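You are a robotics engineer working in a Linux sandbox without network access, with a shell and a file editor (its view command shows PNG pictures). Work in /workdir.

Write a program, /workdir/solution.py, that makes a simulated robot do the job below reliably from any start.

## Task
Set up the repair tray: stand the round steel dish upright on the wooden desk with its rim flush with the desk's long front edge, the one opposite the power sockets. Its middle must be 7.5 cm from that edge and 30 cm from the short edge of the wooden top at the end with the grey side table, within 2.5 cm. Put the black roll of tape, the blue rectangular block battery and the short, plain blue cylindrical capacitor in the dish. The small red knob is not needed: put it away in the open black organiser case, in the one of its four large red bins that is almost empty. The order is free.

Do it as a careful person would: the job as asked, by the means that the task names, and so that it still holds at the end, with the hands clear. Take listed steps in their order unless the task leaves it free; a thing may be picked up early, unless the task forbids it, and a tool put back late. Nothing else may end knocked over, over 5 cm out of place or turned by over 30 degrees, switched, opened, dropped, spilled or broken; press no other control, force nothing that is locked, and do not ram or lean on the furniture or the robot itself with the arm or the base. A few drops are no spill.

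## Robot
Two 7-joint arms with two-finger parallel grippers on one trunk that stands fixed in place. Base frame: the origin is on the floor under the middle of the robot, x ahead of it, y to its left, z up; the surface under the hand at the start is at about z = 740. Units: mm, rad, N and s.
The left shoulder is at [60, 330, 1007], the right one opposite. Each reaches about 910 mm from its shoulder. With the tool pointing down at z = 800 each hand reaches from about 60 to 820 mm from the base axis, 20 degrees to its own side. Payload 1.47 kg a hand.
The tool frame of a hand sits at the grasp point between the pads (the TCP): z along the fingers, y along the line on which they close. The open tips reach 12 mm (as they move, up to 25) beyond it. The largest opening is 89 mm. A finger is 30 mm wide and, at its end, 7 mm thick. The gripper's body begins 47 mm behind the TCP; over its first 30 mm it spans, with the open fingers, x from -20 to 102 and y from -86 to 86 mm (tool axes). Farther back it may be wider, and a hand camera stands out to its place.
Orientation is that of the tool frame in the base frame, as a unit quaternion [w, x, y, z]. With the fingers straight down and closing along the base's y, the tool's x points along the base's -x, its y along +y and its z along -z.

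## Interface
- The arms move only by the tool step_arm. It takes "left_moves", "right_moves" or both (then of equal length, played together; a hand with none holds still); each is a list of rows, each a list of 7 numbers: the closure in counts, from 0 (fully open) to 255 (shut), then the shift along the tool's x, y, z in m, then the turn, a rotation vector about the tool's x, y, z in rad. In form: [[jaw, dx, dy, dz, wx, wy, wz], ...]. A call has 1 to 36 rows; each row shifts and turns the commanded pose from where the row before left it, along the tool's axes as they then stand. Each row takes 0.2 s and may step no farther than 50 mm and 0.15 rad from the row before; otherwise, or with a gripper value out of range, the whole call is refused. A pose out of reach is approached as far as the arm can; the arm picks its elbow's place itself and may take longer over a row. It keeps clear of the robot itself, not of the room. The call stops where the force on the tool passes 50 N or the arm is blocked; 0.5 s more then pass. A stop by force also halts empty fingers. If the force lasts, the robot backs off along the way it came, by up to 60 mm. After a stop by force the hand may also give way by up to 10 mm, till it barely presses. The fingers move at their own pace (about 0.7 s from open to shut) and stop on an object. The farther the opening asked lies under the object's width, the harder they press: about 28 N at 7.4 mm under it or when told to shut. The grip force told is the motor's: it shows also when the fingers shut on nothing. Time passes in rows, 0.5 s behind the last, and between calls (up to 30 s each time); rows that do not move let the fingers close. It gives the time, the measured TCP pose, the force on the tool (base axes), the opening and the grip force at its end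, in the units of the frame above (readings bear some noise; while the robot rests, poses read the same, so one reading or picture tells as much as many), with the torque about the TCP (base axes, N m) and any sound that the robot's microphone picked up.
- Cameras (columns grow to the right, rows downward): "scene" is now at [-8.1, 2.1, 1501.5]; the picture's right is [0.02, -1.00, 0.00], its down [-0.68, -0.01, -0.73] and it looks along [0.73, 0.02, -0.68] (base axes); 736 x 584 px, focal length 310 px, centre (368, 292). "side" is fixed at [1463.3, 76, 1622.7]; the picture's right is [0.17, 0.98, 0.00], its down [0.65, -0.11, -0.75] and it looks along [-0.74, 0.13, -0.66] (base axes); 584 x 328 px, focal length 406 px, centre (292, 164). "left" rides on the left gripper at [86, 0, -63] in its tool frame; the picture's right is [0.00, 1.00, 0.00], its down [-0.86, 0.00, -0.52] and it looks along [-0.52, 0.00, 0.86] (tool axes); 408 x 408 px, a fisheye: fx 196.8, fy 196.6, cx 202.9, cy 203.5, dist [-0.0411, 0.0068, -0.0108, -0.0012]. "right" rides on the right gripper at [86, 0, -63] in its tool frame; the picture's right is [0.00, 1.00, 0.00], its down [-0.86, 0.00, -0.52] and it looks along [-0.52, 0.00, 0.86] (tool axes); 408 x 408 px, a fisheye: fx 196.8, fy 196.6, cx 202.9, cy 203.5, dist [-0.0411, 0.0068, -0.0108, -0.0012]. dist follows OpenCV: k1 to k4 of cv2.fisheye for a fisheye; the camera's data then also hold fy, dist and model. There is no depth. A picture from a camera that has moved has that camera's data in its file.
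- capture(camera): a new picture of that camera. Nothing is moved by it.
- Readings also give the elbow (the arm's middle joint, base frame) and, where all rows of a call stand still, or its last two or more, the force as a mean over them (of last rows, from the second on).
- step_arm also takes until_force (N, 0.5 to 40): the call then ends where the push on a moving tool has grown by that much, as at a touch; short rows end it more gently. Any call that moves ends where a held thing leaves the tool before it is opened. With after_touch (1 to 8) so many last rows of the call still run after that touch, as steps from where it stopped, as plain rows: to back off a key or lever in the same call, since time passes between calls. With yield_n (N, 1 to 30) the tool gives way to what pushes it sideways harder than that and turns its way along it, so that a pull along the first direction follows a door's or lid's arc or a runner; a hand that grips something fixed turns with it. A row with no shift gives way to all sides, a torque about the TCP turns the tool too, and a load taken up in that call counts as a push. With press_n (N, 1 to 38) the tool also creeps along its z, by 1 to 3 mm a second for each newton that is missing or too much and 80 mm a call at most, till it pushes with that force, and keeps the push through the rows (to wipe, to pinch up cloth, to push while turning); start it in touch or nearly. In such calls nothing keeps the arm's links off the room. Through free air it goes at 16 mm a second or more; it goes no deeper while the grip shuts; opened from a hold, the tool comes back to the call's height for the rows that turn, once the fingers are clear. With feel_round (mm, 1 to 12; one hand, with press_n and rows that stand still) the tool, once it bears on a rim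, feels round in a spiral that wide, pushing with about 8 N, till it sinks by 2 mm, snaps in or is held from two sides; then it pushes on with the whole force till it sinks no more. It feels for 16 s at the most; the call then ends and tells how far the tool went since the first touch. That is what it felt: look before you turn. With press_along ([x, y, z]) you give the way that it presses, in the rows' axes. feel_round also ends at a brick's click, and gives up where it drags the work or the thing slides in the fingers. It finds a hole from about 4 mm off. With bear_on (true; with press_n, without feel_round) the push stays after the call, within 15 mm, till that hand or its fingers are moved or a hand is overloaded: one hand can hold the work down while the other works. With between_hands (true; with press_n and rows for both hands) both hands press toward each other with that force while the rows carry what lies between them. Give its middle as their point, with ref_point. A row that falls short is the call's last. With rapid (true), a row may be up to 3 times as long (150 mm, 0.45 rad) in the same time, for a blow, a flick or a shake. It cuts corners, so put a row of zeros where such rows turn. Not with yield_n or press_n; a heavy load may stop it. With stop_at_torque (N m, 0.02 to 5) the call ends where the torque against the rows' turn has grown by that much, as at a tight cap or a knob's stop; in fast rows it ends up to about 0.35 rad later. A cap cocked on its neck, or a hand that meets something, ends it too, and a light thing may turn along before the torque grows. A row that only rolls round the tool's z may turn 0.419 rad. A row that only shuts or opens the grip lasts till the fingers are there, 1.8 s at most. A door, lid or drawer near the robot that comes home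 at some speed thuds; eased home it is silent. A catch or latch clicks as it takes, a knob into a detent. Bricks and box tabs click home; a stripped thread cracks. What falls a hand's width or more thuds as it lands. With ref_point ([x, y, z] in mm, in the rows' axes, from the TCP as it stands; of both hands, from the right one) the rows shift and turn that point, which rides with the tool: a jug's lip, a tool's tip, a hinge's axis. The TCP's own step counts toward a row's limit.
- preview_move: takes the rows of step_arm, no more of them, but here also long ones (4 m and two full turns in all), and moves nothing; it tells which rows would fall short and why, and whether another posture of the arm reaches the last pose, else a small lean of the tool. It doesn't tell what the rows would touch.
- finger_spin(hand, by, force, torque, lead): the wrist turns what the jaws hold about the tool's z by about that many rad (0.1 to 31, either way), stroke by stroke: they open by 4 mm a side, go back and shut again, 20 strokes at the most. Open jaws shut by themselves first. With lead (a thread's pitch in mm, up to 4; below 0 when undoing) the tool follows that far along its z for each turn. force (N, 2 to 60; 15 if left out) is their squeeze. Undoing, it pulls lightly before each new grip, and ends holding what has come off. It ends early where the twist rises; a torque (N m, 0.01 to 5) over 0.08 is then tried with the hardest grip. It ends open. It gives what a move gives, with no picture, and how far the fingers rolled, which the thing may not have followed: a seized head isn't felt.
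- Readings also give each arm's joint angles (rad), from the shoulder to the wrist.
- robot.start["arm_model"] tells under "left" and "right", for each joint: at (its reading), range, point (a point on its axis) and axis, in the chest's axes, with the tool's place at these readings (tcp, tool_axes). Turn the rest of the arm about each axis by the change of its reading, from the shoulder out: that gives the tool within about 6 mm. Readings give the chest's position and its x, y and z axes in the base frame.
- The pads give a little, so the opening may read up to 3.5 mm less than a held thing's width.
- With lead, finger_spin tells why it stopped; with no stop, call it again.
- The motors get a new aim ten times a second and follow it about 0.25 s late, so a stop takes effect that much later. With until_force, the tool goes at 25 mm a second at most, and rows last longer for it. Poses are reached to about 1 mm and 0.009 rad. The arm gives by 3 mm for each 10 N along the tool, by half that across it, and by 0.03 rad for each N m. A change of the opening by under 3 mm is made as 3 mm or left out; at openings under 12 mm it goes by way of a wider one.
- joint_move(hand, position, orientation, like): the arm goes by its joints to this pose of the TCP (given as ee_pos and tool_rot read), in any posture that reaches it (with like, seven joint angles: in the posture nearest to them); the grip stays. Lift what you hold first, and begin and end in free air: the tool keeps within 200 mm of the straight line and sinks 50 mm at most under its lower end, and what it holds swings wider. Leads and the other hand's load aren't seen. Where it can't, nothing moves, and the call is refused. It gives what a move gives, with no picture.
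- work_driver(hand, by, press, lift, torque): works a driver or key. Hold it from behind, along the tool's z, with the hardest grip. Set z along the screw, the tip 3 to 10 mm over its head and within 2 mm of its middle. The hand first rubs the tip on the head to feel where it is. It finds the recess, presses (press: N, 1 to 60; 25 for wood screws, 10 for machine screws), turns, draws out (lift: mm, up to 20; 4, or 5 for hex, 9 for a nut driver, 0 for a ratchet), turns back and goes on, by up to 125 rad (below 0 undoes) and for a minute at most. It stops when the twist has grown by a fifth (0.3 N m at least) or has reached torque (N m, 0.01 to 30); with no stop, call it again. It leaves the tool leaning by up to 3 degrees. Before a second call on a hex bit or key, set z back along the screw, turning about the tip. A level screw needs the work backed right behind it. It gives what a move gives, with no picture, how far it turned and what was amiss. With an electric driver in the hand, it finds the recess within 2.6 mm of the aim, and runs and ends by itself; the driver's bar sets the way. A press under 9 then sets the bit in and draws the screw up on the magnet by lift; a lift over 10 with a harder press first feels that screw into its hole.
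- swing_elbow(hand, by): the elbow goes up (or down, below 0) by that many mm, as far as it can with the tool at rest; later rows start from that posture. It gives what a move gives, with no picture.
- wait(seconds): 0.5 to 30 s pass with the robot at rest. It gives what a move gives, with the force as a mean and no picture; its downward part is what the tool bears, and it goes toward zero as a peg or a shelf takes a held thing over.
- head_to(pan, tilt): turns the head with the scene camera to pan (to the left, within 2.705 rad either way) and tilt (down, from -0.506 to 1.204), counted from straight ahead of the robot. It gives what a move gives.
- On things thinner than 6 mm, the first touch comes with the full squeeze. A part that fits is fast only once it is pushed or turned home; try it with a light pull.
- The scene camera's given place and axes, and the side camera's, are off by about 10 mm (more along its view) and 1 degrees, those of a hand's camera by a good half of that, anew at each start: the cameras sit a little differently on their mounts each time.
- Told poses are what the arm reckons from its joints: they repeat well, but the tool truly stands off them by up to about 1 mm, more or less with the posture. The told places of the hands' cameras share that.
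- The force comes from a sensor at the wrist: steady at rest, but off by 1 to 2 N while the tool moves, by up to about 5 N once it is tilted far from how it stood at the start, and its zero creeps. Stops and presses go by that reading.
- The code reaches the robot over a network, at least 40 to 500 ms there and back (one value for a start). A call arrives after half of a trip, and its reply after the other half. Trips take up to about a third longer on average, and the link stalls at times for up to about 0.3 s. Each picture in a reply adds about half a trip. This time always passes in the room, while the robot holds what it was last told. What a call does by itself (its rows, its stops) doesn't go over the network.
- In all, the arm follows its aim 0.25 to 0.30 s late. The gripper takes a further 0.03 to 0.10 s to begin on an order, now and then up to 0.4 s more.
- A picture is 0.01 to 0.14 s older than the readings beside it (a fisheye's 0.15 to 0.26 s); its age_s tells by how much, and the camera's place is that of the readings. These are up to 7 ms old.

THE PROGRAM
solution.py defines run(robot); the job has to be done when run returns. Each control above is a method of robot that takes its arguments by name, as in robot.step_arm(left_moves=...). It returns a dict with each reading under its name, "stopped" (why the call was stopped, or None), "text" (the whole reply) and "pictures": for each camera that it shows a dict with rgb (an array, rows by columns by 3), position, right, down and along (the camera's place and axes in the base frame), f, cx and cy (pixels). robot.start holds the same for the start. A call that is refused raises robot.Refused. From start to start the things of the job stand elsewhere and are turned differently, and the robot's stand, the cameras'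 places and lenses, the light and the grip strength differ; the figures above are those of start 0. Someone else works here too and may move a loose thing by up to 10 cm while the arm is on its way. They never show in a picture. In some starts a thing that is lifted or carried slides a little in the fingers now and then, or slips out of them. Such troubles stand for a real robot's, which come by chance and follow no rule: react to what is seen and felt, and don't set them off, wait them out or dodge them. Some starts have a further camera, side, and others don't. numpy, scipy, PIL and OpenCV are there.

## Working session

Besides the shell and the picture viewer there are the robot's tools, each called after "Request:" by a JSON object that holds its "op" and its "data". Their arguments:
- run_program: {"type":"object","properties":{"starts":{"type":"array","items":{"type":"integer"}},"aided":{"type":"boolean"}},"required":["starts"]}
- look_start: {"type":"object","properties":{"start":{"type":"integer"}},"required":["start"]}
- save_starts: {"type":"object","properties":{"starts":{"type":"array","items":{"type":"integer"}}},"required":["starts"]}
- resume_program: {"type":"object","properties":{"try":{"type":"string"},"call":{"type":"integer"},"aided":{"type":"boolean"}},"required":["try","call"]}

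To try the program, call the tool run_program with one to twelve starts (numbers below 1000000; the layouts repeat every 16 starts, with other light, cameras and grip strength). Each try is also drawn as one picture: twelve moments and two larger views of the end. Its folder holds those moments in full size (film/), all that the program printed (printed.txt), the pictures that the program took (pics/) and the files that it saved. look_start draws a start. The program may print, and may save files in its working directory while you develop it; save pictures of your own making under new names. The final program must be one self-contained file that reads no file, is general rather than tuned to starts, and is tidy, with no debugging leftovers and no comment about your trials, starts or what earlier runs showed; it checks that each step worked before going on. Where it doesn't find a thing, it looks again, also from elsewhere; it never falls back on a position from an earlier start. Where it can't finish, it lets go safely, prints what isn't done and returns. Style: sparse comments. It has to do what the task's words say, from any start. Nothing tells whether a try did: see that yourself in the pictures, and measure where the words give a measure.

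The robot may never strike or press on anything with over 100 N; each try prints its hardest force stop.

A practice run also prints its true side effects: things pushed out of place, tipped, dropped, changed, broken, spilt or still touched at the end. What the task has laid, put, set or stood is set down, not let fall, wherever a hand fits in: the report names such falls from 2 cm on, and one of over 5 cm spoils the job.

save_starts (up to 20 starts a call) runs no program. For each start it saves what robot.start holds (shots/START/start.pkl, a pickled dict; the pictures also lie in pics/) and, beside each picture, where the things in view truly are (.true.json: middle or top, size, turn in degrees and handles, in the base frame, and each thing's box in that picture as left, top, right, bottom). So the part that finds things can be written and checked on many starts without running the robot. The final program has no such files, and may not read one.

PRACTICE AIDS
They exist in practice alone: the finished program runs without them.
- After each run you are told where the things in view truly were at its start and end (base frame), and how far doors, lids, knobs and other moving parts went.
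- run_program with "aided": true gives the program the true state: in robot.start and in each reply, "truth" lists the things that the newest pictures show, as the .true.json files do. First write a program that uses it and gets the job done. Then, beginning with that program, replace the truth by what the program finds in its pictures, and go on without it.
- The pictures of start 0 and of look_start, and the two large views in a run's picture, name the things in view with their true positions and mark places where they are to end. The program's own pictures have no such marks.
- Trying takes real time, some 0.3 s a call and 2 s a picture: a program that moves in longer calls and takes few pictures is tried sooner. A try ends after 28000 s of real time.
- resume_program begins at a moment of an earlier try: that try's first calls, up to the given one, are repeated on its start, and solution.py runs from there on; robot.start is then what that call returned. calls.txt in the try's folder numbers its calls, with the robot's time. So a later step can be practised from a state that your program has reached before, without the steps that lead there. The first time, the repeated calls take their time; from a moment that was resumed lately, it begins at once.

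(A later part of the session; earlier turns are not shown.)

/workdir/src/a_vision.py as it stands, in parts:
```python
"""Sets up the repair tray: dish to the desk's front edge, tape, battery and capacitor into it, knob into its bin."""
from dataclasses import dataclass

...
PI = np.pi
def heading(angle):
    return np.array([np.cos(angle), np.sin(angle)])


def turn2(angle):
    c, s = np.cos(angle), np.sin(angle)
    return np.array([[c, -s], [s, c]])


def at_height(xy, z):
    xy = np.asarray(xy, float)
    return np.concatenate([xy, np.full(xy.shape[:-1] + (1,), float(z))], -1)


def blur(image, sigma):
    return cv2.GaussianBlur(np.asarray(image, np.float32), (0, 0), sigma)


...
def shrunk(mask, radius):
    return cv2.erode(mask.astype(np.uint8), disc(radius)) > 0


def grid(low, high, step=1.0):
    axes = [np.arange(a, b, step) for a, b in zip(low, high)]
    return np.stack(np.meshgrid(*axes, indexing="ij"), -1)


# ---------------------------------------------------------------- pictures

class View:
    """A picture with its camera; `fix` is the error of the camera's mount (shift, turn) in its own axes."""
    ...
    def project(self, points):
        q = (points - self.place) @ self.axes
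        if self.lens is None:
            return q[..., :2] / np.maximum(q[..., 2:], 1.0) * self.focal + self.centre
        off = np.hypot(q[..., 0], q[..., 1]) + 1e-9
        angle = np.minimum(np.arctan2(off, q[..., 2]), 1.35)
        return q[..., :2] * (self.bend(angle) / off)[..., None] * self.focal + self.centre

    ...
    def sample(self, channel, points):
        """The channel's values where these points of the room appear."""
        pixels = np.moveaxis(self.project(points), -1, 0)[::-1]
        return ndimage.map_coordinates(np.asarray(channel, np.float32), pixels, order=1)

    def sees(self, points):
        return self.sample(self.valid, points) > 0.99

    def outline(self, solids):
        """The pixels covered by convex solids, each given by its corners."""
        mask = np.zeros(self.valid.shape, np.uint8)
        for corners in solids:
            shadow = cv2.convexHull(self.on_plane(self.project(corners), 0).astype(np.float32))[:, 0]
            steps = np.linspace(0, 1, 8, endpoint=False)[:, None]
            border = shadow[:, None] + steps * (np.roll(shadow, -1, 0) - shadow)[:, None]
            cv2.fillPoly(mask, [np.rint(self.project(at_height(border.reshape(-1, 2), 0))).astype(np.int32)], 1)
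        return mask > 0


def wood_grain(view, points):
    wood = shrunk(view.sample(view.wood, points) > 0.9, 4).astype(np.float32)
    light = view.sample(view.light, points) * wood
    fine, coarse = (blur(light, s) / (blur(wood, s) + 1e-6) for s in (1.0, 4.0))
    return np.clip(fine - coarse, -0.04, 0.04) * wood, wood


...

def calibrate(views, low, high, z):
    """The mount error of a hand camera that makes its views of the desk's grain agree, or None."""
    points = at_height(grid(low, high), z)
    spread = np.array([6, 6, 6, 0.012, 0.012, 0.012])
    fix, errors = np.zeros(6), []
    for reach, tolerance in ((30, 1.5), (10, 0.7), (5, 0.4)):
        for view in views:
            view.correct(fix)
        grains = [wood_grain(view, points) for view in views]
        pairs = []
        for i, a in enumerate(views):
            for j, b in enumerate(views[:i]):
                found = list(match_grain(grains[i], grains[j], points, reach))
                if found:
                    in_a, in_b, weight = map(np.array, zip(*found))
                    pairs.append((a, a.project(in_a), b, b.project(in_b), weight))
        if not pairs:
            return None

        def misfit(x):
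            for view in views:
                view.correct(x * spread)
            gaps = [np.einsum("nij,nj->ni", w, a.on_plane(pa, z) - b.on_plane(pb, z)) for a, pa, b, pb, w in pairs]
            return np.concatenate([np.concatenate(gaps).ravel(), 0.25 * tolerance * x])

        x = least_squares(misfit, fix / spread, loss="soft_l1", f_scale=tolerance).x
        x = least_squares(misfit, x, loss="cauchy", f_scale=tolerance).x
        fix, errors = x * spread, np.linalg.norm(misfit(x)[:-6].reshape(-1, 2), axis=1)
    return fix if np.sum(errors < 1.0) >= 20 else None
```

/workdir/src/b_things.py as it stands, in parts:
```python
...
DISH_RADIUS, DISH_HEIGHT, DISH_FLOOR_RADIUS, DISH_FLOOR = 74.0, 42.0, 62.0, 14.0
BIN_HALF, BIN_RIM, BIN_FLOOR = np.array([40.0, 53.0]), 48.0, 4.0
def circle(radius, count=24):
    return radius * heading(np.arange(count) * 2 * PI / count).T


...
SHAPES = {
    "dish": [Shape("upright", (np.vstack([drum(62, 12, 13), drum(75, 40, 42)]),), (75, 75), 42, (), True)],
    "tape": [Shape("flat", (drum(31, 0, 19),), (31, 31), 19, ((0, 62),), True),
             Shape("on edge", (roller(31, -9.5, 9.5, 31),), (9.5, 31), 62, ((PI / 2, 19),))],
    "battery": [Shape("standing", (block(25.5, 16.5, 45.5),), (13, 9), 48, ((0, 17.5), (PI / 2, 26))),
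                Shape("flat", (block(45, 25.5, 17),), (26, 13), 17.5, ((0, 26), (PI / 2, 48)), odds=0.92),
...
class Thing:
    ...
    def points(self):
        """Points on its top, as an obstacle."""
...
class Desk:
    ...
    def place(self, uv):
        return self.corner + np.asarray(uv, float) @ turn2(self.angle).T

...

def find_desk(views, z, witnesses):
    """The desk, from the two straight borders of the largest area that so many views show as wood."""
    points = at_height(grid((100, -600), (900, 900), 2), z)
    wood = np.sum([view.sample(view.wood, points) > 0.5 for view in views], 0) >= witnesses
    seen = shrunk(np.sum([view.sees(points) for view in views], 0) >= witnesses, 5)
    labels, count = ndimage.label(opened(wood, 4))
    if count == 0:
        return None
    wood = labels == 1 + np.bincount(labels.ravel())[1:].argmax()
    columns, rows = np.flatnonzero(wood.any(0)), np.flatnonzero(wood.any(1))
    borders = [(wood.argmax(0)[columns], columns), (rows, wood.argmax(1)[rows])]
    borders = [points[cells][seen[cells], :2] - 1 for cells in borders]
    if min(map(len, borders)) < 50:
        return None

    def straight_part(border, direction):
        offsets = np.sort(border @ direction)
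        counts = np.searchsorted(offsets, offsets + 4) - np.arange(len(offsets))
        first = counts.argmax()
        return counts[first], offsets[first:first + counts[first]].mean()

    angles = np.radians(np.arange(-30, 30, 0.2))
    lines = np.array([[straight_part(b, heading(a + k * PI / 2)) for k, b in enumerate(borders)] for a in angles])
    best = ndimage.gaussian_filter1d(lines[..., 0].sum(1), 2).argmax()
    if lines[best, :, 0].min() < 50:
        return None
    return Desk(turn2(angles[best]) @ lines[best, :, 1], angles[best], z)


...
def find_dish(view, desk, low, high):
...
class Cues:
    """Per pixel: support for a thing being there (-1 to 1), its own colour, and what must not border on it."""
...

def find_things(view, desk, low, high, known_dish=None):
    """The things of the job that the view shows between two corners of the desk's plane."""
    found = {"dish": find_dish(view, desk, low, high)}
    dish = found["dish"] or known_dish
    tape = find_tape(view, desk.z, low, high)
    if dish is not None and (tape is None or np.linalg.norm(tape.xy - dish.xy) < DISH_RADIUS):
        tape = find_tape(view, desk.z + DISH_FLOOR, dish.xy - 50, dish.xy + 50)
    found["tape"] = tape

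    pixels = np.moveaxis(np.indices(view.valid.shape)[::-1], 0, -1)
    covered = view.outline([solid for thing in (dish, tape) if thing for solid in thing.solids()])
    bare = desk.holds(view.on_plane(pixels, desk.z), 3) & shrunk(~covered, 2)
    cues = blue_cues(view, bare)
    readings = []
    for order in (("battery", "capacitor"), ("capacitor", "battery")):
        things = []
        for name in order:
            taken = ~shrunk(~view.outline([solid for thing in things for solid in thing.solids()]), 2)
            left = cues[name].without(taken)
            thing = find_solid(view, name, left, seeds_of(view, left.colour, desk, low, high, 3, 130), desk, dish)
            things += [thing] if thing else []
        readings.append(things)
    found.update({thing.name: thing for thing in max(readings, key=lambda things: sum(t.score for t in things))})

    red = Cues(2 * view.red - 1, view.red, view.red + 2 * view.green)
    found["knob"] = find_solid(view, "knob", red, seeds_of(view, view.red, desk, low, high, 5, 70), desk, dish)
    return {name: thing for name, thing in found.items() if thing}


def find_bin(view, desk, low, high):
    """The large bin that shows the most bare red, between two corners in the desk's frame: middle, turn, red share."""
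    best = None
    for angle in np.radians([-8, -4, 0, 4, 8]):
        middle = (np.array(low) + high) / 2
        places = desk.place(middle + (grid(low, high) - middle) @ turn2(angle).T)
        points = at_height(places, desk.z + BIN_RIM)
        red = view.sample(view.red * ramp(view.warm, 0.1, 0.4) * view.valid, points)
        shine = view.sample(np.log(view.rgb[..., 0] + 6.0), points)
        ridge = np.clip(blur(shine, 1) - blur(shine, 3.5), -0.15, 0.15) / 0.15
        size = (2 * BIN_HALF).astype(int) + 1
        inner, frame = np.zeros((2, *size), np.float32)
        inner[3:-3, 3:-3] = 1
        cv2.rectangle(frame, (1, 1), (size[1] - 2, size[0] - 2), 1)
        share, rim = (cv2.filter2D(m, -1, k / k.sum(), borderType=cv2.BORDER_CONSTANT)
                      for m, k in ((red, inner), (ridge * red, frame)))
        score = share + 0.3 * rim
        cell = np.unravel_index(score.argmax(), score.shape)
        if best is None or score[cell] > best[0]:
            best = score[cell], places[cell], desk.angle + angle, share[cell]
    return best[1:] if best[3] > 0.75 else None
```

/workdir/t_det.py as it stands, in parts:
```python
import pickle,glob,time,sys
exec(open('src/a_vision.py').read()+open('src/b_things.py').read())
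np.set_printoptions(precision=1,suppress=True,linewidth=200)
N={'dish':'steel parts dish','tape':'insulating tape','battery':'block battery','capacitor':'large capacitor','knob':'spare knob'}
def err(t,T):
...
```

```bash
cd /workdir; python3 - <<'E'
s=open('src/b_things.py').read()
s=s.replace('''    red = Cues(2 * view.red - 1, view.red, view.red + 2 * view.green)
''','''    red = Cues(2 * view.red - 1, view.red, np.where(bare, 1 - view.wood, view.red) + view.green)
''')
s=s.replace('''    found = {"dish": find_dish(view, desk, low, high)}
    dish = found["dish"] or known_dish
''','''    found = {"dish": find_dish(view, desk, low, high)}
    dish = found["dish"] or known_dish
''')
open('src/b_things.py','w').write(s)
E
cat > src/c_arm.py <<'E'


# ---------------------------------------------------------------- arms

FULL_OPENING = 88.8
CAMERA_OUT, CAMERA_BACK = 86.0, 63.0


class Trouble(Exception):
    """A step did not work out."""


def tip_length(opening):
    """How far the fingertips reach beyond the TCP."""
    return np.interp(opening, [0, 16, 30, 47, 68, 89], [24.5, 25.1, 24.9, 23.2, 19.1, 12.3])


def pose(xy, z, yaw, lean=(0, 0)):
    """A tool pointing down, its x axis (the camera's side) along `yaw`, then leant by a level rotation vector."""
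    return np.array([*xy, z, yaw, *lean], float)


def frame_of(p):
    return Rotation.from_rotvec([p[4], p[5], 0]) * Rotation.from_euler("xz", [PI, p[3]])


def hand_boxes(width, opening, tip):
    """The room that the hand takes between two openings: rows of middle (x, y), half size (x, y), rounding, bottom."""
    boxes = [[41, 0, 61, 86, 0, tip + 58]]
    for thickness, half_width, rise in ((7, 15, 0), (12, 15, 17), (20, 17, 38), (36, 17, 52)):
        inner, outer = width / 2, opening / 2 + thickness
        boxes += [[0, side * (inner + outer) / 2, half_width, (outer - inner) / 2, 0, tip + rise] for side in (-1, 1)]
    return np.array(boxes, float)


def clearance(boxes, xy, yaw, obstacles):
    """The least distance from the boxes, at this place and turn, to the obstacles' top points."""
    near = obstacles[np.linalg.norm(obstacles[:, :2] - xy, axis=1) < 140]
    if len(near) == 0:
        return 50.0
    local = (near[:, :2] - xy) @ turn2(yaw)
    outside = abs(local[:, None] - boxes[:, :2]) - boxes[:, 2:4]
    across = np.linalg.norm(np.maximum(outside, 0), axis=2) + np.minimum(outside.max(2), 0) - boxes[:, 4]
    above = boxes[:, 5] - near[:, 2:]
    return min(50.0, np.where(above > 0, np.hypot(np.maximum(across, 0), above), across).min())


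class Arm:
    def __init__(self, robot, readings, name):
        self.robot, self.readings, self.name = robot, readings, name
        self.side = 1 if name == "left" else -1
        self.shoulder = np.add(readings["chest position"], readings["arm_model"][name]["point"][0])
        self.jaw = 0
        self.fix = np.zeros(6)

    def call(self, control, **arguments):
        try:
            reply = getattr(self.robot, control)(**arguments)
        except self.robot.Refused as refusal:
            raise Trouble(f"{control} was refused: {refusal}") from None
        self.readings.update(reply)
        return reply

    @property
    def opening(self):
        return self.readings[f"{self.name}_opening"]

    def bearing(self, xy):
        """The yaw at which the wrist's last joint is in the middle of its range."""
        return np.arctan2(xy[1] - self.shoulder[1], xy[0] - self.shoulder[0])

    def here(self):
        position = self.readings[f"{self.name}_ee_pos"]
        frame = Rotation.from_quat(np.roll(self.readings[f"{self.name}_tool_rot"], -1))
        lean = np.cross([0, 0, -1], frame.apply([0, 0, 1]))
        lean /= np.sinc(np.arcsin(min(1.0, np.linalg.norm(lean))) / PI)
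        x_axis = (Rotation.from_rotvec(-lean) * frame).apply([1, 0, 0])
        expected = self.bearing(position) + self.side * self.readings[f"{self.name}_joint angles"][6]
        yaw = expected + (np.arctan2(x_axis[1], x_axis[0]) - expected + PI) % (2 * PI) - PI
        return pose(position[:2], position[2], yaw, lean[:2])

    def spare_reach(self, p):
        """How far within its comfortable reach a pose lies, in mm."""
        wrist = p[:3] - frame_of(p).apply([0, 0, 247]) - self.shoulder
        out = np.hypot(*wrist[:2])
        return min(648 - np.hypot(out - 76, wrist[2]), out - 200, 100 * (2.4 - abs(p[3] - self.bearing(p))))

    def try_move(self, *goals, step=40.0, guard=None):
        """Goes through the poses in straight lines. Returns why it was stopped, or None."""
        last, rows = self.here(), []
        for goal in goals:
            start, change = last, goal - last
            turning = abs(change[3]) + np.linalg.norm(change[4:])
            count = int(np.ceil(max(np.linalg.norm(change[:3]) / step, turning / 0.14, 1)))
            for k in range(1, count + 1):
                p, back = start + change * k / count, frame_of(last).inv()
                row = [self.jaw, *back.apply(p[:3] - last[:3]) / 1000, *(back * frame_of(p)).as_rotvec()]
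                rows.append([float(value) for value in row])
                last = p
        options = {"until_force": guard} if guard else {}
        for first in range(0, len(rows), 36):
            stopped = self.call("step_arm", **{f"{self.name}_moves": rows[first:first + 36]}, **options)["stopped"]
            if stopped:
                return stopped
        return None

    def move(self, *goals, step=40.0, guard=None):
        stopped = self.try_move(*goals, step=step, guard=guard)
        for retry in (True, False):
            miss = self.here() - goals[-1]
            if stopped or (np.linalg.norm(miss[:3]) < 4 and np.linalg.norm(miss[3:]) < 0.04):
                break
            stopped = self.try_move(goals[-1], step=step, guard=guard) if retry else "out of reach"
        if stopped:
            raise Trouble(f"{self.name} arm: {stopped}")

    def travel(self, goal, height):
        """Goes to a pose with the empty hand, crossing no lower than `height`."""
        start = self.here()
        goals = [pose(p[:2], height, p[3], p[4:]) for p in (start, goal) if p[2] < height - 2]
        self.move(*goals, goal)

    def set_opening(self, opening):
        """Takes effect with the next move."""
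        self.jaw = int(np.clip(round((FULL_OPENING - opening) / 0.348), 0, 255))

    def work_fingers(self, opening):
        self.set_opening(opening)
        self.call("step_arm", **{f"{self.name}_moves": [[self.jaw, 0, 0, 0, 0, 0, 0]] * 3})

    def look(self, held=None):
        """A picture from the hand's camera, with the fingers and the held thing masked."""
        self.call("wait", seconds=0.5)
        view = View(self.call("capture", camera=self.name)["pictures"][self.name], self.fix)
        here, half, tip = self.here(), self.opening / 2, tip_length(self.opening)
        fingers = [np.array([[x, side * (half + y), tip - z] for x in (-18, 18) for y, z in profile])
                   for profile in (((-2, -2), (9, -2), (15, 17), (15, 45), (-2, 45)), ((-2, 36), (21, 36), (45, 62), (-2, 62)))
                   for side in (-1, 1)]
        solids = [frame_of(here).apply(corners) + here[:3] for corners in fingers]
        view.hide(view.outline(solids + (held.solids() if held else [])))
        return view
E
python3 - <<'E'
s=open('/workdir/src/a_vision.py').read()
a=s.index("    def outline(self, solids):");b=s.index("def wood_grain")
s=s[:a]+'''    def outline(self, solids):
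        """The pixels covered by convex solids, each given by its corners."""
        mask = np.zeros(self.valid.shape, np.uint8)
        steps = np.linspace(0, 1, 8, endpoint=False)[:, None]
        for corners in solids:
            q = (corners - self.place) @ self.axes
            hull = corners[cv2.convexHull(np.float32(q[:, :2] / np.maximum(q[:, 2:], 1)), returnPoints=False)[:, 0]]
            border = hull[:, None] + steps * (np.roll(hull, -1, 0) - hull)[:, None]
            cv2.fillPoly(mask, [np.rint(self.project(border.reshape(-1, 3))).astype(np.int32)], 1)
        return mask > 0

    def hide(self, mask):
        self.valid &= shrunk(~mask, 2)
        self.wood *= self.valid


'''+s[b:]
open('/workdir/src/a_vision.py','w').write(s)
E
cat > src/d_job.py <<'E'


# ---------------------------------------------------------------- the job

GOAL = np.array([75.0, 300.0])
CONTENTS = ("tape", "capacitor", "battery")
WORK_AREA = np.array([[-60.0, -60.0], [440.0, 680.0]])
CASE_AREA = np.array([[150.0, -480.0], [750.0, 0.0]])
WALL_SLOPE = 0.29
CROSSING = 115.0


@dataclass
class Grasp:
    arm: Arm
    thing: Thing
    yaw: float
    width: float
    opening: float
    rise: float
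    room: float

    def pose_over(self, xy, bottom, yaw):
        """The hand's pose when the thing's bottom is at this height."""
        return pose(xy, bottom + self.rise + tip_length(self.width), yaw)

    def thing_at(self, p):
        """The thing as it is held with the hand at this pose."""
        bottom = p[2] - self.rise - tip_length(self.width)
        return replace(self.thing, xy=p[:2], yaw=self.thing.yaw + p[3] - self.yaw, base=bottom)

    def boxes(self, bottom):
        """The room for the thing and for the hand that lets go of it."""
        shape = self.thing.shape
        half = shape.half if abs(np.cos(self.yaw - self.thing.yaw)) > 0.7 else shape.half[::-1]
        body = [0, 0, 0, 0, half[0], bottom] if shape.round else [0, 0, *half, 0, bottom]
        return np.vstack([body, hand_boxes(self.width, self.width + 8, bottom + self.rise)])


class Job:
    def __init__(self, robot):
        readings = dict(robot.start)
        self.first_pictures = robot.start["pictures"]
        self.left, self.right = Arm(robot, readings, "left"), Arm(robot, readings, "right")
        self.arm = None
        self.desk = None
        self.bin = None
        self.things = {}
        self.clutter = np.zeros((0, 3))
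        self.held = None
        self.knob_stowed = False
        self.failures = Counter()

    # ------------------------------------------------------------ getting about

    def park(self, arm):
        xy = arm.shoulder[:2] + [290, arm.side * 220]
        arm.travel(pose(xy, 1000, arm.bearing(xy) - arm.side * 0.6), 900)

    def use(self, arm):
        """One arm works at a time; the other waits at its side."""
        if self.arm is not arm:
            self.park(self.right if arm is self.left else self.left)
            self.arm = arm
        return arm

    def camera_pose(self, xy, height, yaw):
        return pose(xy - CAMERA_OUT * heading(yaw), self.desk.z + height - CAMERA_BACK, yaw)

    def look_from(self, xy, height, yaws=(0, 0.8, -0.8, 1.6, -1.6), arms=None):
        """A view with a hand's camera over this spot, by the arm in use if it reaches."""
        for arm in arms or sorted((self.left, self.right), key=lambda a: a is not self.arm):
            for yaw in yaws:
                goal = self.camera_pose(xy, height, self.desk.angle + yaw)
                if arm.spare_reach(goal) > 0:
                    self.use(arm).set_opening(FULL_OPENING)
                    arm.travel(goal, self.desk.z + CROSSING)
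                    return arm.look()
        return None

    # ------------------------------------------------------------ getting to know the place

    def get_bearings(self):
        views = [View(picture) for picture in self.first_pictures.values()]
        self.desk = find_desk(views, 740.0, 2) or self.search_desk()
        views = self.calibration_views(self.left, 100)
        self.feel_desk(views)
        views = self.calibrate_camera(self.left, views, 100)
        views += self.calibrate_camera(self.right, self.calibration_views(self.right, 0), 0)
        desk = find_desk(views, self.desk.z, 2)
        if desk is None or np.linalg.norm(desk.corner - self.desk.corner) > 80:
            raise Trouble("the desk's edges are not clear")
        self.desk = desk

    def search_desk(self):
        for arm in (self.left, self.right):
            self.park(arm)
        views = []
        for pan in (0.0, 0.5, -0.5):
            self.left.call("head_to", pan=pan, tilt=0.95)
            views.append(View(self.left.call("capture", camera="scene")["pictures"]["scene"]))
        desk = find_desk(views, 740.0, 2)
        if desk is None:
            raise Trouble("the desk was not found")
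        return desk

    def calibration_views(self, arm, along, height=200):
        stations = ((130, 70, -PI / 2), (260, 70, 0), (220, 230, 0), (130, 270, PI / 2))
        views = [self.look_from(self.desk.place((u, v + along)), height, [yaw], [arm])
                 for u, v, yaw in stations[::-arm.side]]
        return [view for view in views if view]

    def calibrate_camera(self, arm, views, along):
        for _ in range(2):
            fix = calibrate(views, *self.bounds(WORK_AREA), self.desk.z)
            if fix is not None:
                arm.fix = fix
                return views
            views = views + self.calibration_views(arm, along + 30, 175)
        raise Trouble(f"the {arm.name} camera could not be calibrated")

    def feel_desk(self, views):
        """Takes the desk's height from a light touch on bare wood."""
        places = self.desk.place(grid((0, 0), (330, 700), 4))
        votes = [(view.sample(view.wood, p) > 0.5, view.sees(p)) for p in [at_height(places, self.desk.z)] for view in views]
        wood, seen = np.sum(votes, 0)
        room = ndimage.distance_transform_edt(np.pad((wood == seen) & (seen > 0), 1))[1:-1, 1:-1] * 4
        arm, xy = self.arm, places.reshape(-1, 2)[np.argmax(np.minimum(room, 70) - np.linalg.norm(places - self.arm.here()[:2], axis=2) / 50)]
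        arm.set_opening(16)
        level = self.desk.z + tip_length(16)
        above, below = (pose(xy, level + dz, arm.bearing(xy)) for dz in (40, -30))
        arm.travel(above, self.desk.z + CROSSING)
        if not arm.try_move(below, step=3, guard=3):
            raise Trouble("the desk's top was not felt")
        self.desk.z = arm.here()[2] - tip_length(arm.opening)

    def bounds(self, area):
        """The base-frame box around an area of the desk's frame."""
        corners = self.desk.place([[u, v] for u in area[:, 0] for v in area[:, 1]])
        return corners.min(0), corners.max(0)

    def detect(self, view, around=None):
        low, high = self.bounds(WORK_AREA) if around is None else (around - 170, around + 170)
        return find_things(view, self.desk, low, high, self.things.get("dish"))

    def in_dish(self, name):
        return name in self.things and self.things[name].base > self.desk.z + 1

    def survey(self):
        """Finds all things anew, looking from further places for those that are missing."""
        wanted = {"dish", *CONTENTS} | (set() if self.knob_stowed else {"knob"})
        wanted -= {name for name in wanted if self.failures["find " + name] >= 3}
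        self.things = {}
        stations = ((250, 170, 290), (170, 60, 210), (170, 330, 210), (400, 120, 210), (170, 560, 210), (400, 400, 230))
        inspected = False
        for k, (u, v, height) in enumerate(stations):
            view = self.look_from(self.desk.place((u, v)), height)
            if view is None:
                continue
            for name, thing in self.detect(view).items():
                if name not in self.things or thing.quality > self.things[name].quality + 0.1:
                    self.things[name] = thing
            if k == 0:
                self.note_clutter(view)
            if "dish" in self.things and not inspected and not self.sure_of(wanted, on_desk=True):
                inspected = self.inspect_dish()
            if self.sure_of(wanted):
                break
        self.failures.update("find " + name for name in wanted - set(self.things))
        if "knob" in self.things:
            self.knob_stowed = False

    def sure_of(self, names, on_desk=False):
        return all(name in self.things and self.things[name].quality > 0.6 and not (on_desk and self.in_dish(name))
                   for name in names)

    def note_clutter(self, view):
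        """Whatever else lies on the desk, as low obstacles."""
        known = view.outline([solid for thing in self.things.values() for solid in thing.solids()])
        other = view.valid & shrunk(~known, 4) & ((view.wood < 0.4) | (blur(view.light, 5) - view.light > 0.45))
        places = self.desk.place(grid((10, 10), WORK_AREA[1], 3))
        self.clutter = at_height(places[view.sample(other, at_height(places, self.desk.z)) > 0.5], self.desk.z + 10)

    def inspect_dish(self):
        """Looks straight down into the dish and notes where it and its contents are."""
        for height, shift in ((200, 20), (170, 35)):
            view = self.look_from(self.things["dish"].xy + shift * heading(self.desk.angle), height)
            found = self.detect(view, self.things["dish"].xy) if view else {}
            if "dish" in found:
                for name in [name for name in self.things if self.in_dish(name)]:
                    del self.things[name]
                self.things.update({name: thing for name, thing in found.items()
                                    if name not in self.things or name == "dish" or thing.base > self.desk.z + 1})
                return True
        return False

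    def update_near(self, view, xy, but=None):
        """Notes what a close look shows; returns the names of the things seen."""
        found = {name: thing for name, thing in self.detect(view, xy).items() if name != but}
        for name, thing in found.items():
            old = self.things.get(name)
            if old is None or np.linalg.norm(thing.xy - xy) < 110 or np.linalg.norm(thing.xy - old.xy) > 15:
                self.things[name] = thing
        return set(found)

    def obstacles(self, *but):
        return np.vstack([self.clutter] + [thing.points() for name, thing in self.things.items() if name not in but])

    # ------------------------------------------------------------ picking and placing

    def plan_grasp(self, arm, thing, keep=None):
        """The grasp with the most room around the fingers; `keep` is a yaw to stay near."""
        obstacles, shape = self.obstacles(thing.name), thing.shape
        rise = max(shape.height - 27, 5.0 if thing.name == "knob" else 2.5)
        bearing, best = arm.bearing(thing.xy), None
        keep = bearing if keep is None else keep
        for rank, (turn, width) in enumerate(shape.grips):
            yaws = keep + np.arange(-15, 16) * PI / 18 if shape.round else thing.yaw + turn + np.arange(-3, 4) * PI
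            for yaw in yaws[abs(yaws - bearing) < 2.2]:
                for margin in (14, 10, 7):
                    opening = min(width + 2 * margin, FULL_OPENING)
                    room = clearance(hand_boxes(width, opening, thing.base + rise), thing.xy, yaw, obstacles)
                    grasp = Grasp(arm, thing, yaw, width, opening, rise, room)
                    merit = min(room, 12) + 0.5 * margin - 3 * rank - 1.5 * abs(yaw - keep)
                    hover = grasp.pose_over(thing.xy, self.desk.z + 60, yaw)
                    if arm.spare_reach(hover) > 0 and (best is None or merit > best[0]):
                        best = merit, grasp
        return best and best[1]

    def pick(self, arm, name):
        """Closes in on a thing, looking again after each step, and lifts it."""
        self.use(arm)
        grasp = None
        for _ in range(5):
            thing = self.things[name]
            grasp = self.plan_grasp(arm, thing, grasp and grasp.yaw)
            if grasp is None:
                raise Trouble(f"the {name} is out of reach")
            hover = pose(thing.xy, self.hover_height(thing), grasp.yaw)
            miss = arm.here() - hover
            if np.linalg.norm(miss[:3]) < 10 and abs(miss[3]) < 0.25:
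                break
            arm.set_opening(FULL_OPENING)
            arm.travel(hover, hover[2] if np.linalg.norm(miss[:2]) < 30 else self.desk.z + CROSSING)
            if name not in self.update_near(arm.look(), thing.xy):
                view = self.look_from(thing.xy + 30 * heading(self.desk.angle), 200, arms=[arm])
                if view is None or name not in self.update_near(view, thing.xy):
                    raise Trouble(f"the {name} is not where it was")
        else:
            raise Trouble(f"the {name} gives no steady sighting")
        if grasp.room < 0:
            raise Trouble(f"there is no room to grip the {name}")

        arm.set_opening(grasp.opening)
        arm.move(hover, hover, hover)
        arm.move(grasp.pose_over(thing.xy, thing.base, grasp.yaw), step=5, guard=4)
        arm.work_fingers(0)
        if abs(arm.opening + 1 - grasp.width) > 6:
            raise Trouble(f"the fingers missed the {name} (opening {arm.opening} mm)")
        self.held = grasp
        del self.things[name]
        return grasp

    def hover_height(self, thing):
        obstacles = self.obstacles()
        tops = obstacles[np.linalg.norm(obstacles[:, :2] - thing.xy, axis=1) < 85, 2]
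        return max(tops.max(initial=0), self.desk.z + 35) + 37

    def carry(self, *stops):
        """Takes the held thing through (place, yaw) stops, low but clear of all that is on the way."""
        grasp, arm = self.held, self.held.arm
        obstacles, path = self.obstacles(), [arm.here()[[0, 1, 3]]]
        for xy, yaw in stops:
            count = int(max(np.linalg.norm(xy - path[-1][:2]) / 30, abs(yaw - path[-1][2]) / 0.135)) + 1
            path += list(np.linspace(path[-1], [*xy, yaw], count + 1)[1:])
        bottoms = []
        for x, y, _ in path:
            near = np.linalg.norm(obstacles[:, :2] - (x, y), axis=1) < grasp.width / 2 + 55
            beside_desk = self.desk.local(np.array([x, y]))[1] < 35 and self.desk.local(np.array([x, y]))[0] > 280
            bottoms.append(max(obstacles[near, 2].max(initial=0), self.desk.z + (BIN_RIM if beside_desk else 15)) + 12)
        arm.move(*[grasp.pose_over(p[:2], bottom, p[2]) for p, bottom in zip(path, bottoms)], step=36)
        self.check_held()

    def check_held(self):
        if self.held.arm.opening < 0.5 * self.held.width:
            raise Trouble(f"the {self.held.thing.name} slipped out")

    def look_holding(self):
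        arm = self.held.arm
        return arm.look(self.held.thing_at(arm.here()))

    def set_down(self, xy, bottom, yaw):
        """Lowers the held thing until it rests, lets go and lifts the hand clear."""
        grasp, arm = self.held, self.held.arm
        goal = grasp.pose_over(xy, bottom, yaw)
        arm.move(pose(xy, arm.here()[2], yaw))
        arm.try_move(goal, step=4, guard=2.5)
        self.check_held()
        if arm.here()[2] > goal[2] + 14:
            raise Trouble(f"the {grasp.thing.name} met something on its way down")
        arm.work_fingers(arm.opening + 9)
        self.held = None
        arm.move(pose(arm.here()[:2], self.desk.z + CROSSING, yaw), step=20)
        self.things[grasp.thing.name] = grasp.thing_at(goal)

    def plan_in_dish(self, grasp):
        """A place and turn in the dish with room for the fingers that leaves room for what is still to come."""
        dish, arm, floor = self.things["dish"], grasp.arm, self.desk.z + DISH_FLOOR
        obstacles, boxes = self.obstacles(), grasp.boxes(floor)
        obstacles = obstacles[(obstacles[:, 2] > floor) & (np.linalg.norm(obstacles[:, :2] - dish.xy, axis=1) < 150)]
        spots = dish.xy + np.vstack([circle(r, int(r * 0.8) + 1) for r in (0, 10, 17, 21, 25, 30, 34, 38)])
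        free = np.linalg.norm(spots[:, None] - obstacles[:, :2], axis=2).min(1)
        to_come = [name for name in CONTENTS if name != grasp.thing.name and not self.in_dish(name)]
        now, best = arm.here()[3], None
        for xy, own in zip(spots, free):
            if own < min(grasp.thing.shape.half):
                continue
            left_over = np.minimum(free, np.linalg.norm(spots - xy, axis=1) - max(grasp.thing.shape.half)).max()
            for yaw in arm.bearing(xy) + np.arange(-8, 9) * PI / 12:
                room = clearance(boxes, xy, yaw, obstacles)
                merit = (min(room, 6) + 0.25 * left_over if to_come else min(room, 12)) - 0.5 * abs(yaw - now)
                if (best is None or merit > best[0]) and arm.spare_reach(grasp.pose_over(xy, floor + 55, yaw)) > 0:
                    best = merit, room, xy, yaw
        if best is None or best[1] < -2:
            raise Trouble(f"there is no room in the dish for the {grasp.thing.name}")
        return best[2:]

    def see_dish(self, view):
        """Updates the dish and its contents from a close look; returns how far it is from where it was thought."""
        old = self.things["dish"].xy
        dish = find_dish(view, self.desk, old - 130, old + 130)
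        if dish is None:
            raise Trouble("the dish is not where it was")
        for name, thing in self.things.items():
            if self.in_dish(name):
                thing.xy = thing.xy + dish.xy - old
        self.things["dish"] = dish
        return dish.xy - old

    def put_in_dish(self, arm, name):
        grasp = self.pick(arm, name)
        for _ in range(4):
            xy, yaw = self.plan_in_dish(grasp)
            self.carry((xy, yaw))
            shift = self.see_dish(self.look_holding())
            if np.linalg.norm(shift) < 6:
                return self.set_down(xy + shift, self.desk.z + DISH_FLOOR, yaw)
        raise Trouble("the dish gives no steady sighting")

    def free_spot(self, grasp, near, arms):
        """A bare spot of the desk, away from the dish's goal, that these arms reach."""
        obstacles = self.obstacles()
        spots = self.desk.place(grid((50, 50), (300, 560), 15).reshape(-1, 2))
        room = np.linalg.norm(spots[:, None] - obstacles[:, :2], axis=2).min(1, initial=200)
        room = np.minimum(room, np.linalg.norm(spots - self.desk.place(GOAL), axis=1) - DISH_RADIUS)
        reach = [min(arm.spare_reach(grasp.pose_over(xy, self.desk.z + 60, arm.bearing(xy))) for arm in arms) for xy in spots]
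        merit = np.minimum(room, grasp.width / 2 + 45) + np.minimum(reach, 30) - np.linalg.norm(spots - near, axis=1) / 20
        return spots[merit.argmax()]

    def put_on_desk(self, arms):
        grasp = self.held
        xy = self.free_spot(grasp, grasp.arm.here()[:2], arms)
        yaw = grasp.arm.bearing(xy) + np.clip(grasp.arm.here()[3] - grasp.arm.bearing(xy), -1.8, 1.8)
        self.carry((xy, yaw))
        self.set_down(xy, self.desk.z, yaw)

    # ------------------------------------------------------------ the knob

    def locate_bin(self):
        for u, v, yaws in ((340, -130, (2.3, 2.0, 1.6)), (430, -200, (0, 0.5)), (260, -240, (2.3, -2.3, 1.6))):
            view = self.look_from(self.desk.place((u, v)), 260, yaws, [self.right])
            self.bin = view and find_bin(view, self.desk, *CASE_AREA)
            if self.bin:
                return
        raise Trouble("the almost empty bin was not found")

    def knob_spot(self):
        """In the bin's near half, which the wires of the next bin leave free."""
        middle, angle, _ = self.bin
        return middle - 10 * heading(angle), angle

    def stow_knob(self):
        if self.bin is None:
            self.locate_bin()
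        self.pick(self.right, "knob")
        xy, yaw = self.knob_spot()
        u, v = self.desk.local(xy)
        self.carry((self.desk.place((u, 45)), yaw), (xy - 45 * heading(yaw + PI / 2) * 0, yaw))
        seen = find_bin(self.look_holding(), self.desk, np.array([u, v]) - 170, np.array([u, v]) + 170)
        self.set_down(xy, self.desk.z + BIN_FLOOR, yaw)
        del self.things["knob"]
        self.look_from(xy + 25 * heading(yaw), 180, arms=[self.right])
        self.knob_stowed = True

    # ------------------------------------------------------------ the dish

    def rim_pose(self, arm, centre, angle, turn):
        """The hand pinching the dish's sloping wall, in the direction `angle` from its middle."""
        out = heading(angle)
        yaw = angle + turn
        yaw -= 2 * PI * np.round((yaw - arm.bearing(centre)) / (2 * PI))
        return pose(centre + 72.3 * out, self.desk.z + 42.5, yaw, WALL_SLOPE * np.array([-out[1], out[0]]))

    def plan_rim_grip(self, arm, keep=None):
        dish, goal = self.things["dish"], self.desk.place(GOAL)
        contents = [name for name in self.things if self.in_dish(name)]
        around, everything = self.obstacles("dish", *contents), self.obstacles("dish")
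        boxes, best = hand_boxes(0, 30, self.desk.z + 14), None
        for angle in np.arange(24) * PI / 12:
            for turn in (-PI / 2, PI / 2):
                start, end = (self.rim_pose(arm, centre, angle, turn) for centre in (dish.xy, goal))
                end[3] = start[3]
                room = min(clearance(boxes, dish.xy + 68 * heading(angle), start[3], everything),
                           clearance(boxes, goal + 68 * heading(angle), start[3], around))
                reach = min(arm.spare_reach(start), arm.spare_reach(end))
                merit = min(room, 15) + min(reach, 120) / 20 + 4 * ((angle, turn) == keep)
                if reach > 10 and room > 0 and (best is None or merit > best[0]):
                    best = merit, angle, turn
        if best is None:
            raise Trouble("there is no room to grip the dish")
        return best[1:]

    def in_the_way(self):
        """The things on the desk that the dish would meet on its way to the goal."""
        way = np.linspace(self.things["dish"].xy, self.desk.place(GOAL), 20)
        return [name for name, thing in self.things.items() if name != "dish" and not self.in_dish(name)
                and np.linalg.norm(way - thing.xy, axis=1).min() < DISH_RADIUS + max(thing.shape.half) + 12]

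    def move_dish(self):
        arm, grip = self.use(self.left), None
        arm.set_opening(30)
        for _ in range(4):
            grip = self.plan_rim_grip(arm, grip)
            hold = self.rim_pose(arm, self.things["dish"].xy, *grip)
            back = np.r_[frame_of(hold).apply([0, 0, -1]), 0, 0, 0]
            arm.travel(hold + 55 * back, self.desk.z + CROSSING)
            if np.linalg.norm(self.see_dish(arm.look())) < 6:
                break
        else:
            raise Trouble("the dish gives no steady sighting")
        if self.in_the_way():
            raise Trouble("something is in the dish's way")
        hold = self.rim_pose(arm, self.things["dish"].xy, *grip)
        arm.move(hold + 40 * back)
        arm.move(hold, step=5, guard=3)
        arm.work_fingers(0)
        if not 1.5 < arm.opening < 12:
            raise Trouble(f"the fingers missed the dish (opening {arm.opening} mm)")
        lift = np.array([0, 0, 14, 0, 0, 0])
        rest = hold + np.r_[self.desk.place(GOAL) - self.things["dish"].xy, 0, 0, 0, 0]
        arm.move(hold + lift, step=7)
        arm.look()
        arm.move(rest + lift, step=15)
        arm.look()
        arm.try_move(rest, step=3, guard=6)
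        arm.work_fingers(26)
        arm.move(rest + 55 * back, step=15)

    # ------------------------------------------------------------ the whole

    def dish_offset(self):
        return np.linalg.norm(self.things["dish"].xy - self.desk.place(GOAL)) if "dish" in self.things else np.inf

    def undone(self):
        names = [name for name in CONTENTS if not self.in_dish(name)]
        return ["knob"] * (not self.knob_stowed) + ["dish"] * int(self.dish_offset() > 8) + names

    def next_step(self):
        """The most promising step now, as (name, action), or None."""
        steps = []
        for rank, name in enumerate(self.undone()):
            if name not in self.things or self.failures[name] >= 6:
                continue
            merit = -rank - 2.5 * self.failures[name]
            if name == "dish":
                steps += [] if self.in_the_way() else [(merit, name, self.move_dish)]
            elif name == "knob" or "dish" in self.things:
                steps += [(merit + more, name, action) for more, action in self.ways_to_move(name)]
        return max(steps, key=lambda step: step[0])[1:] if steps else None

    def ways_to_move(self, name):
        for arm, other in ((self.left, self.right), (self.right, self.left)):
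            grasp = self.plan_grasp(arm, self.things[name])
            if grasp is None:
                continue
            merit = min(grasp.room - 6, 0) + 0.1 * (arm is self.left)
            if name == "knob":
                arrives, action = arm is self.right, self.stow_knob
            else:
                xy = self.things["dish"].xy
                arrives = arm.spare_reach(grasp.pose_over(xy, self.desk.z + 70, arm.bearing(xy))) > 30
                action = partial(self.put_in_dish, arm, name)
                if "dish" in self.undone() and name in self.in_the_way():
                    merit += 0.5
            yield (merit, action) if arrives else (merit - 20, partial(self.pass_on, arm, other, name))

    def pass_on(self, arm, other, name):
        """Moves a thing to where the other arm can take it."""
        self.pick(arm, name)
        self.put_on_desk([arm, other])

    def let_go(self):
        """Sets down whatever is held and lifts the hand clear."""
        arm = self.arm
        if self.held and arm.opening >= 0.5 * self.held.width:
            try:
                self.put_on_desk([arm])
            except Trouble as trouble:
                print("Trouble:", trouble)
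        if self.held and arm.opening >= 0.5 * self.held.width:
            here = arm.here()
            arm.try_move(self.held.pose_over(here[:2], self.desk.z, here[3]), step=4, guard=3)
        self.held = None
        if arm.jaw == 255:
            arm.work_fingers(min(arm.opening + 16, FULL_OPENING))
        here = arm.here()
        arm.try_move(pose(here[:2], max(here[2], self.desk.z + CROSSING), here[3], here[4:]), step=15)

    def work(self):
        self.get_bearings()
        for _ in range(24):
            name = "look"
            try:
                self.survey()
                step = self.next_step()
                if step is None:
                    if all(name in self.things or self.failures["find " + name] >= 3 for name in self.undone()):
                        return
                    continue
                name, action = step
                action()
            except Trouble as trouble:
                print("Trouble:", trouble)
                self.failures[name] += 1
                self.let_go()


def run(robot):
    job = Job(robot)
    try:
        job.work()
    except Trouble as trouble:
        print("Stopped:", trouble)
    try:
        if job.arm:
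            job.park(job.arm)
    except Trouble as trouble:
        print("Trouble:", trouble)
    undone = job.undone()
    print("Not done: " + ", ".join(undone) if undone else f"Done; the dish is {job.dish_offset():.0f} mm from its place.")
E
sed -i 's/^from dataclasses import dataclass$/from collections import Counter\nfrom dataclasses import dataclass, replace\nfrom functools import partial/' src/a_vision.py
cat > src/z_dev.py <<'E'


# DEV SHIM
import pickle as _pk, traceback as _tb
_N={'dish':'steel parts dish','tape':'insulating tape','battery':'block battery','capacitor':'large capacitor','knob':'spare knob'}
_S=dict(truth={},log=[],shots=[],n=0,job=None)
def _log(*a): _S['log'].append(' '.join(str(x) for x in a))
def _f(x): return ','.join('%.0f'%v for v in x)
def _err(t):
    if t is None: return 'None'
    g=_S['truth'].get(_N[t.name]);s=f"{t.name[:4]}{'' if t.shape is SHAPES[t.name][0] else '('+t.shape.label+')'}@{_f(t.xy)},{t.base:.0f} q{t.quality:.2f}"
    if g is None: return s
    d=t.xy-g['centre'][:2];a=np.radians(g['yaw'])
    if t.name=='capacitor':
        a+=PI/2;d=d@turn2(a);d[0]=abs(d[0])-6
    return s+' e%.1f'%np.linalg.norm(d)+('' if t.shape.round else '/%.0fdeg'%((np.degrees(t.yaw-a)+90)%180-90))
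_call=Arm.call
def _c(self,control,**k):
    r=_call(self,control,**k);_S['n']+=1;h=self.name
    ch=''
    for t in r.get('truth') or []:
        o=_S['truth'].get(t['name'])
        if t['name'] in _N.values() and o and (np.abs(np.subtract(o['centre'],t['centre'])).max()>1.5 or abs(o.get('tilt',0)-t.get('tilt',0))>2): ch+=f" [{t['name'].split()[-1]} {_f(t['centre'])} t{t.get('tilt')}]"
        _S['truth'][t['name']]=t
    if control=='capture':
        j=_S['job']
        _S['shots'].append(dict(n=_S['n'],hand=h,pic=r['pictures'][k['camera']],fix=self.fix.copy(),truth=r.get('truth'),readings={a:b for a,b in self.readings.items() if a not in('pictures','truth','text','arm_model')},
          desk=j.desk and (j.desk.corner.copy(),j.desk.angle,j.desk.z),held=j.held and j.held.thing.name,who=[f.name for f in _tb.extract_stack()[-7:-2]]))
        _log(f"  #{_S['n']} pic{ch}")
    elif control!='wait' or ch:
        p=self.here();_log(f"  #{_S['n']} {r['time_s']}s {h[0]} {_f(p[:3])} y{p[3]:.2f} o{self.opening} F{r[h+'_contact_force']} {(r['stopped'] or '')[:90]}{ch}"+(' SOUND '+str({a:b for a,b in r.items() if 'sound' in a or 'hear' in a or 'micro' in a}) if any('sound' in a or 'hear' in a or 'micro' in a for a in r) else ''))
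    return r
Arm.call=_c
def _wrap(owner,name,show,before=False):
    f=getattr(owner,name) if owner else globals()[name]
    def g(*a,**k):
        if before: _log('>',name,show(a))
        try: r=f(*a,**k)
        except Trouble as e: _log('!',name,e); raise
        if not before: _log(' ',name,show(r))
        return r
    setattr(owner,name,g) if owner else globals().__setitem__(name,g)
_wrap(None,'find_things',lambda r:' | '.join(_err(t) for t in r.values()))
_wrap(None,'calibrate',lambda r:r is not None and (np.round(r[:3],1),np.round(np.degrees(r[3:]),2)))
_wrap(None,'find_desk',lambda r:r and (np.round(r.corner,1),round(np.degrees(r.angle),2),round(r.z,1)))
_wrap(None,'find_bin',lambda r:r and (np.round(r[0],1),round(float(r[1]),2),round(float(r[2]),2)))
_wrap(Job,'see_dish',lambda r:(_f(r),_err(_S['job'].things['dish'])))
_wrap(Job,'plan_in_dish',lambda r:(_f(r[0]-_S['job'].things['dish'].xy),round(r[1],2)))
_wrap(Job,'pick',lambda g:f"{g.arm.name} {g.thing.name} w{g.width} o{g.opening} room{g.room:.1f}")
for _n in('survey','move_dish','stow_knob','put_in_dish','pass_on','let_go'): _wrap(Job,_n,lambda a:[x for x in a if isinstance(x,str)],True)
_init=Job.__init__
def _i(self,robot): _init(self,robot);_S['job']=self
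Job.__init__=_i
_run=run
def run(robot):
    _S.update(truth={t['name']:t for t in robot.start.get('truth') or []},log=[],shots=[],n=0)
    try: _run(robot)
    finally:
        open('log.txt','w').write('\n'.join(_S['log'])+'\n');_pk.dump(_S['shots'],open('shots.pkl','wb'))
E
cat > build.sh <<'E'
#!/bin/bash
cd /workdir; cat src/a_vision.py src/b_things.py src/c_arm.py src/d_job.py > core.py
cp core.py solution.py; [ "$1" = dev ] && cat src/z_dev.py >> solution.py; python3 -c "import solution"; wc -l core.py
E
chmod +x build.sh; ./build.sh dev
```

```text
1218 core.py
```

Request:
{"op": "run_program", "data": {"starts": [0], "aided": true}}

```text
start 0: the program ran to its end; ended at 475 s after 268 calls; force stops 0; side effects: switch tipped; case was pushed out of place; picture: runs/005_start0/film.png
truly, at the start (base frame, mm): steel parts dish middle [510.0, 350.0, 761.0], turned -90.0 degrees; electronics desk top [600.0, 620.0, 740.0], turned -90.0 degrees; insulating tape middle [547.0, 228.0, 749.0], turned -83.0 degrees; parts dish top [510.0, 350.0, 754.0], turned -90.0 degrees; block battery middle [411.0, 137.0, 764.0], turned -174.0 degrees; large capacitor middle [538.0, 77.0, 748.0], turned -98.0 degrees; spare knob middle [652.0, 64.0, 748.0], turned 22.0 degrees; front corner bin top [740.0, -261.0, 744.0], turned -90.0 degrees; push switch bin middle [720.0, -127.0, 765.0], turned -90.0 degrees; front case latch middle [767.0, -93.0, 765.0], turned to 178.0 degrees (shut 0.0, open 178.0); red test lead middle [640.0, 156.0, 746.0]; brass potentiometer bin middle [760.0, -127.0, 765.0], turned -90.0 degrees; new carbon filter middle [765.0, 18.0, 745.0], turned -90.0 degrees; display bin middle [760.0, -181.0, 765.0], turned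 -90.0 degrees; stepper driver board middle [800.0, -120.0, 764.0], turned -89.0 degrees; driver board bin middle [800.0, -127.0, 765.0], turned -90.0 degrees
truly, at the end (base frame, mm): steel parts dish middle [426.0, 252.0, 761.0], turned -90.0 degrees; electronics desk top [600.0, 620.0, 740.0], turned -90.0 degrees; insulating tape middle [441.0, 226.0, 763.0], turned -86.0 degrees; parts dish top [426.0, 252.0, 754.0], turned -90.0 degrees; block battery middle [443.0, 277.0, 778.0], turned -172.0 degrees; large capacitor middle [406.0, 277.0, 762.0], turned -117.0 degrees; spare knob middle [640.0, -1.0, 748.0], turned 106.0 degrees; front corner bin top [769.0, -337.0, 744.0], turned -78.0 degrees; green rechargeable cell middle [646.0, 450.0, 748.0], turned -90.0 degrees; soldering iron middle [656.0, 686.0, 780.0], turned -90.0 degrees; orange rechargeable cell middle [661.0, 450.0, 748.0], turned -90.0 degrees; iron stand middle [655.0, 672.0, 763.0], turned -90.0 degrees; cell tray middle [670.0, 450.0, 744.0], turned -90.0 degrees; blue rechargeable cell middle [676.0, 450.0, 748.0], turned -90.0 degrees; purple rechargeable cell middle [691.0, 450.0, 748.0], turned -90.0 degrees; red probe middle [628.0, 335.0, 745.0], turned -90.0 degrees
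truly, parts that move: front case latch turns from 0 (shut) to 178 (open) degrees: 178 at the start, 178 to 178 on the way, 178 at the end; meter dial turns from 0 (shut) to 270 (open) degrees: 0 at the start, 0 to 0 on the way, 0 at the end; switch plunger slides from 0 (shut) to 2 (open) mm: -0 at the start, -0 to -0 on the way, -0 at the end; kitchen scale tare button slides from 0 (shut) to 2 (open) mm: -0 at the start, -0 to -0 on the way, -0 at the end
Trouble: the knob met something on its way down
Trouble: left arm: stopped in row 6 (left hand): the held thing left the tool; the commanded pose is now the measured one
Trouble: the fingers missed the capacitor (opening 0.0 mm)
Trouble: the knob met something on its way down
Trouble: the knob met something on its way down
Trouble: the knob met something on its way down
Trouble: the knob met something on its way down
Trouble: the knob met something on its way down
Not done: knob
```

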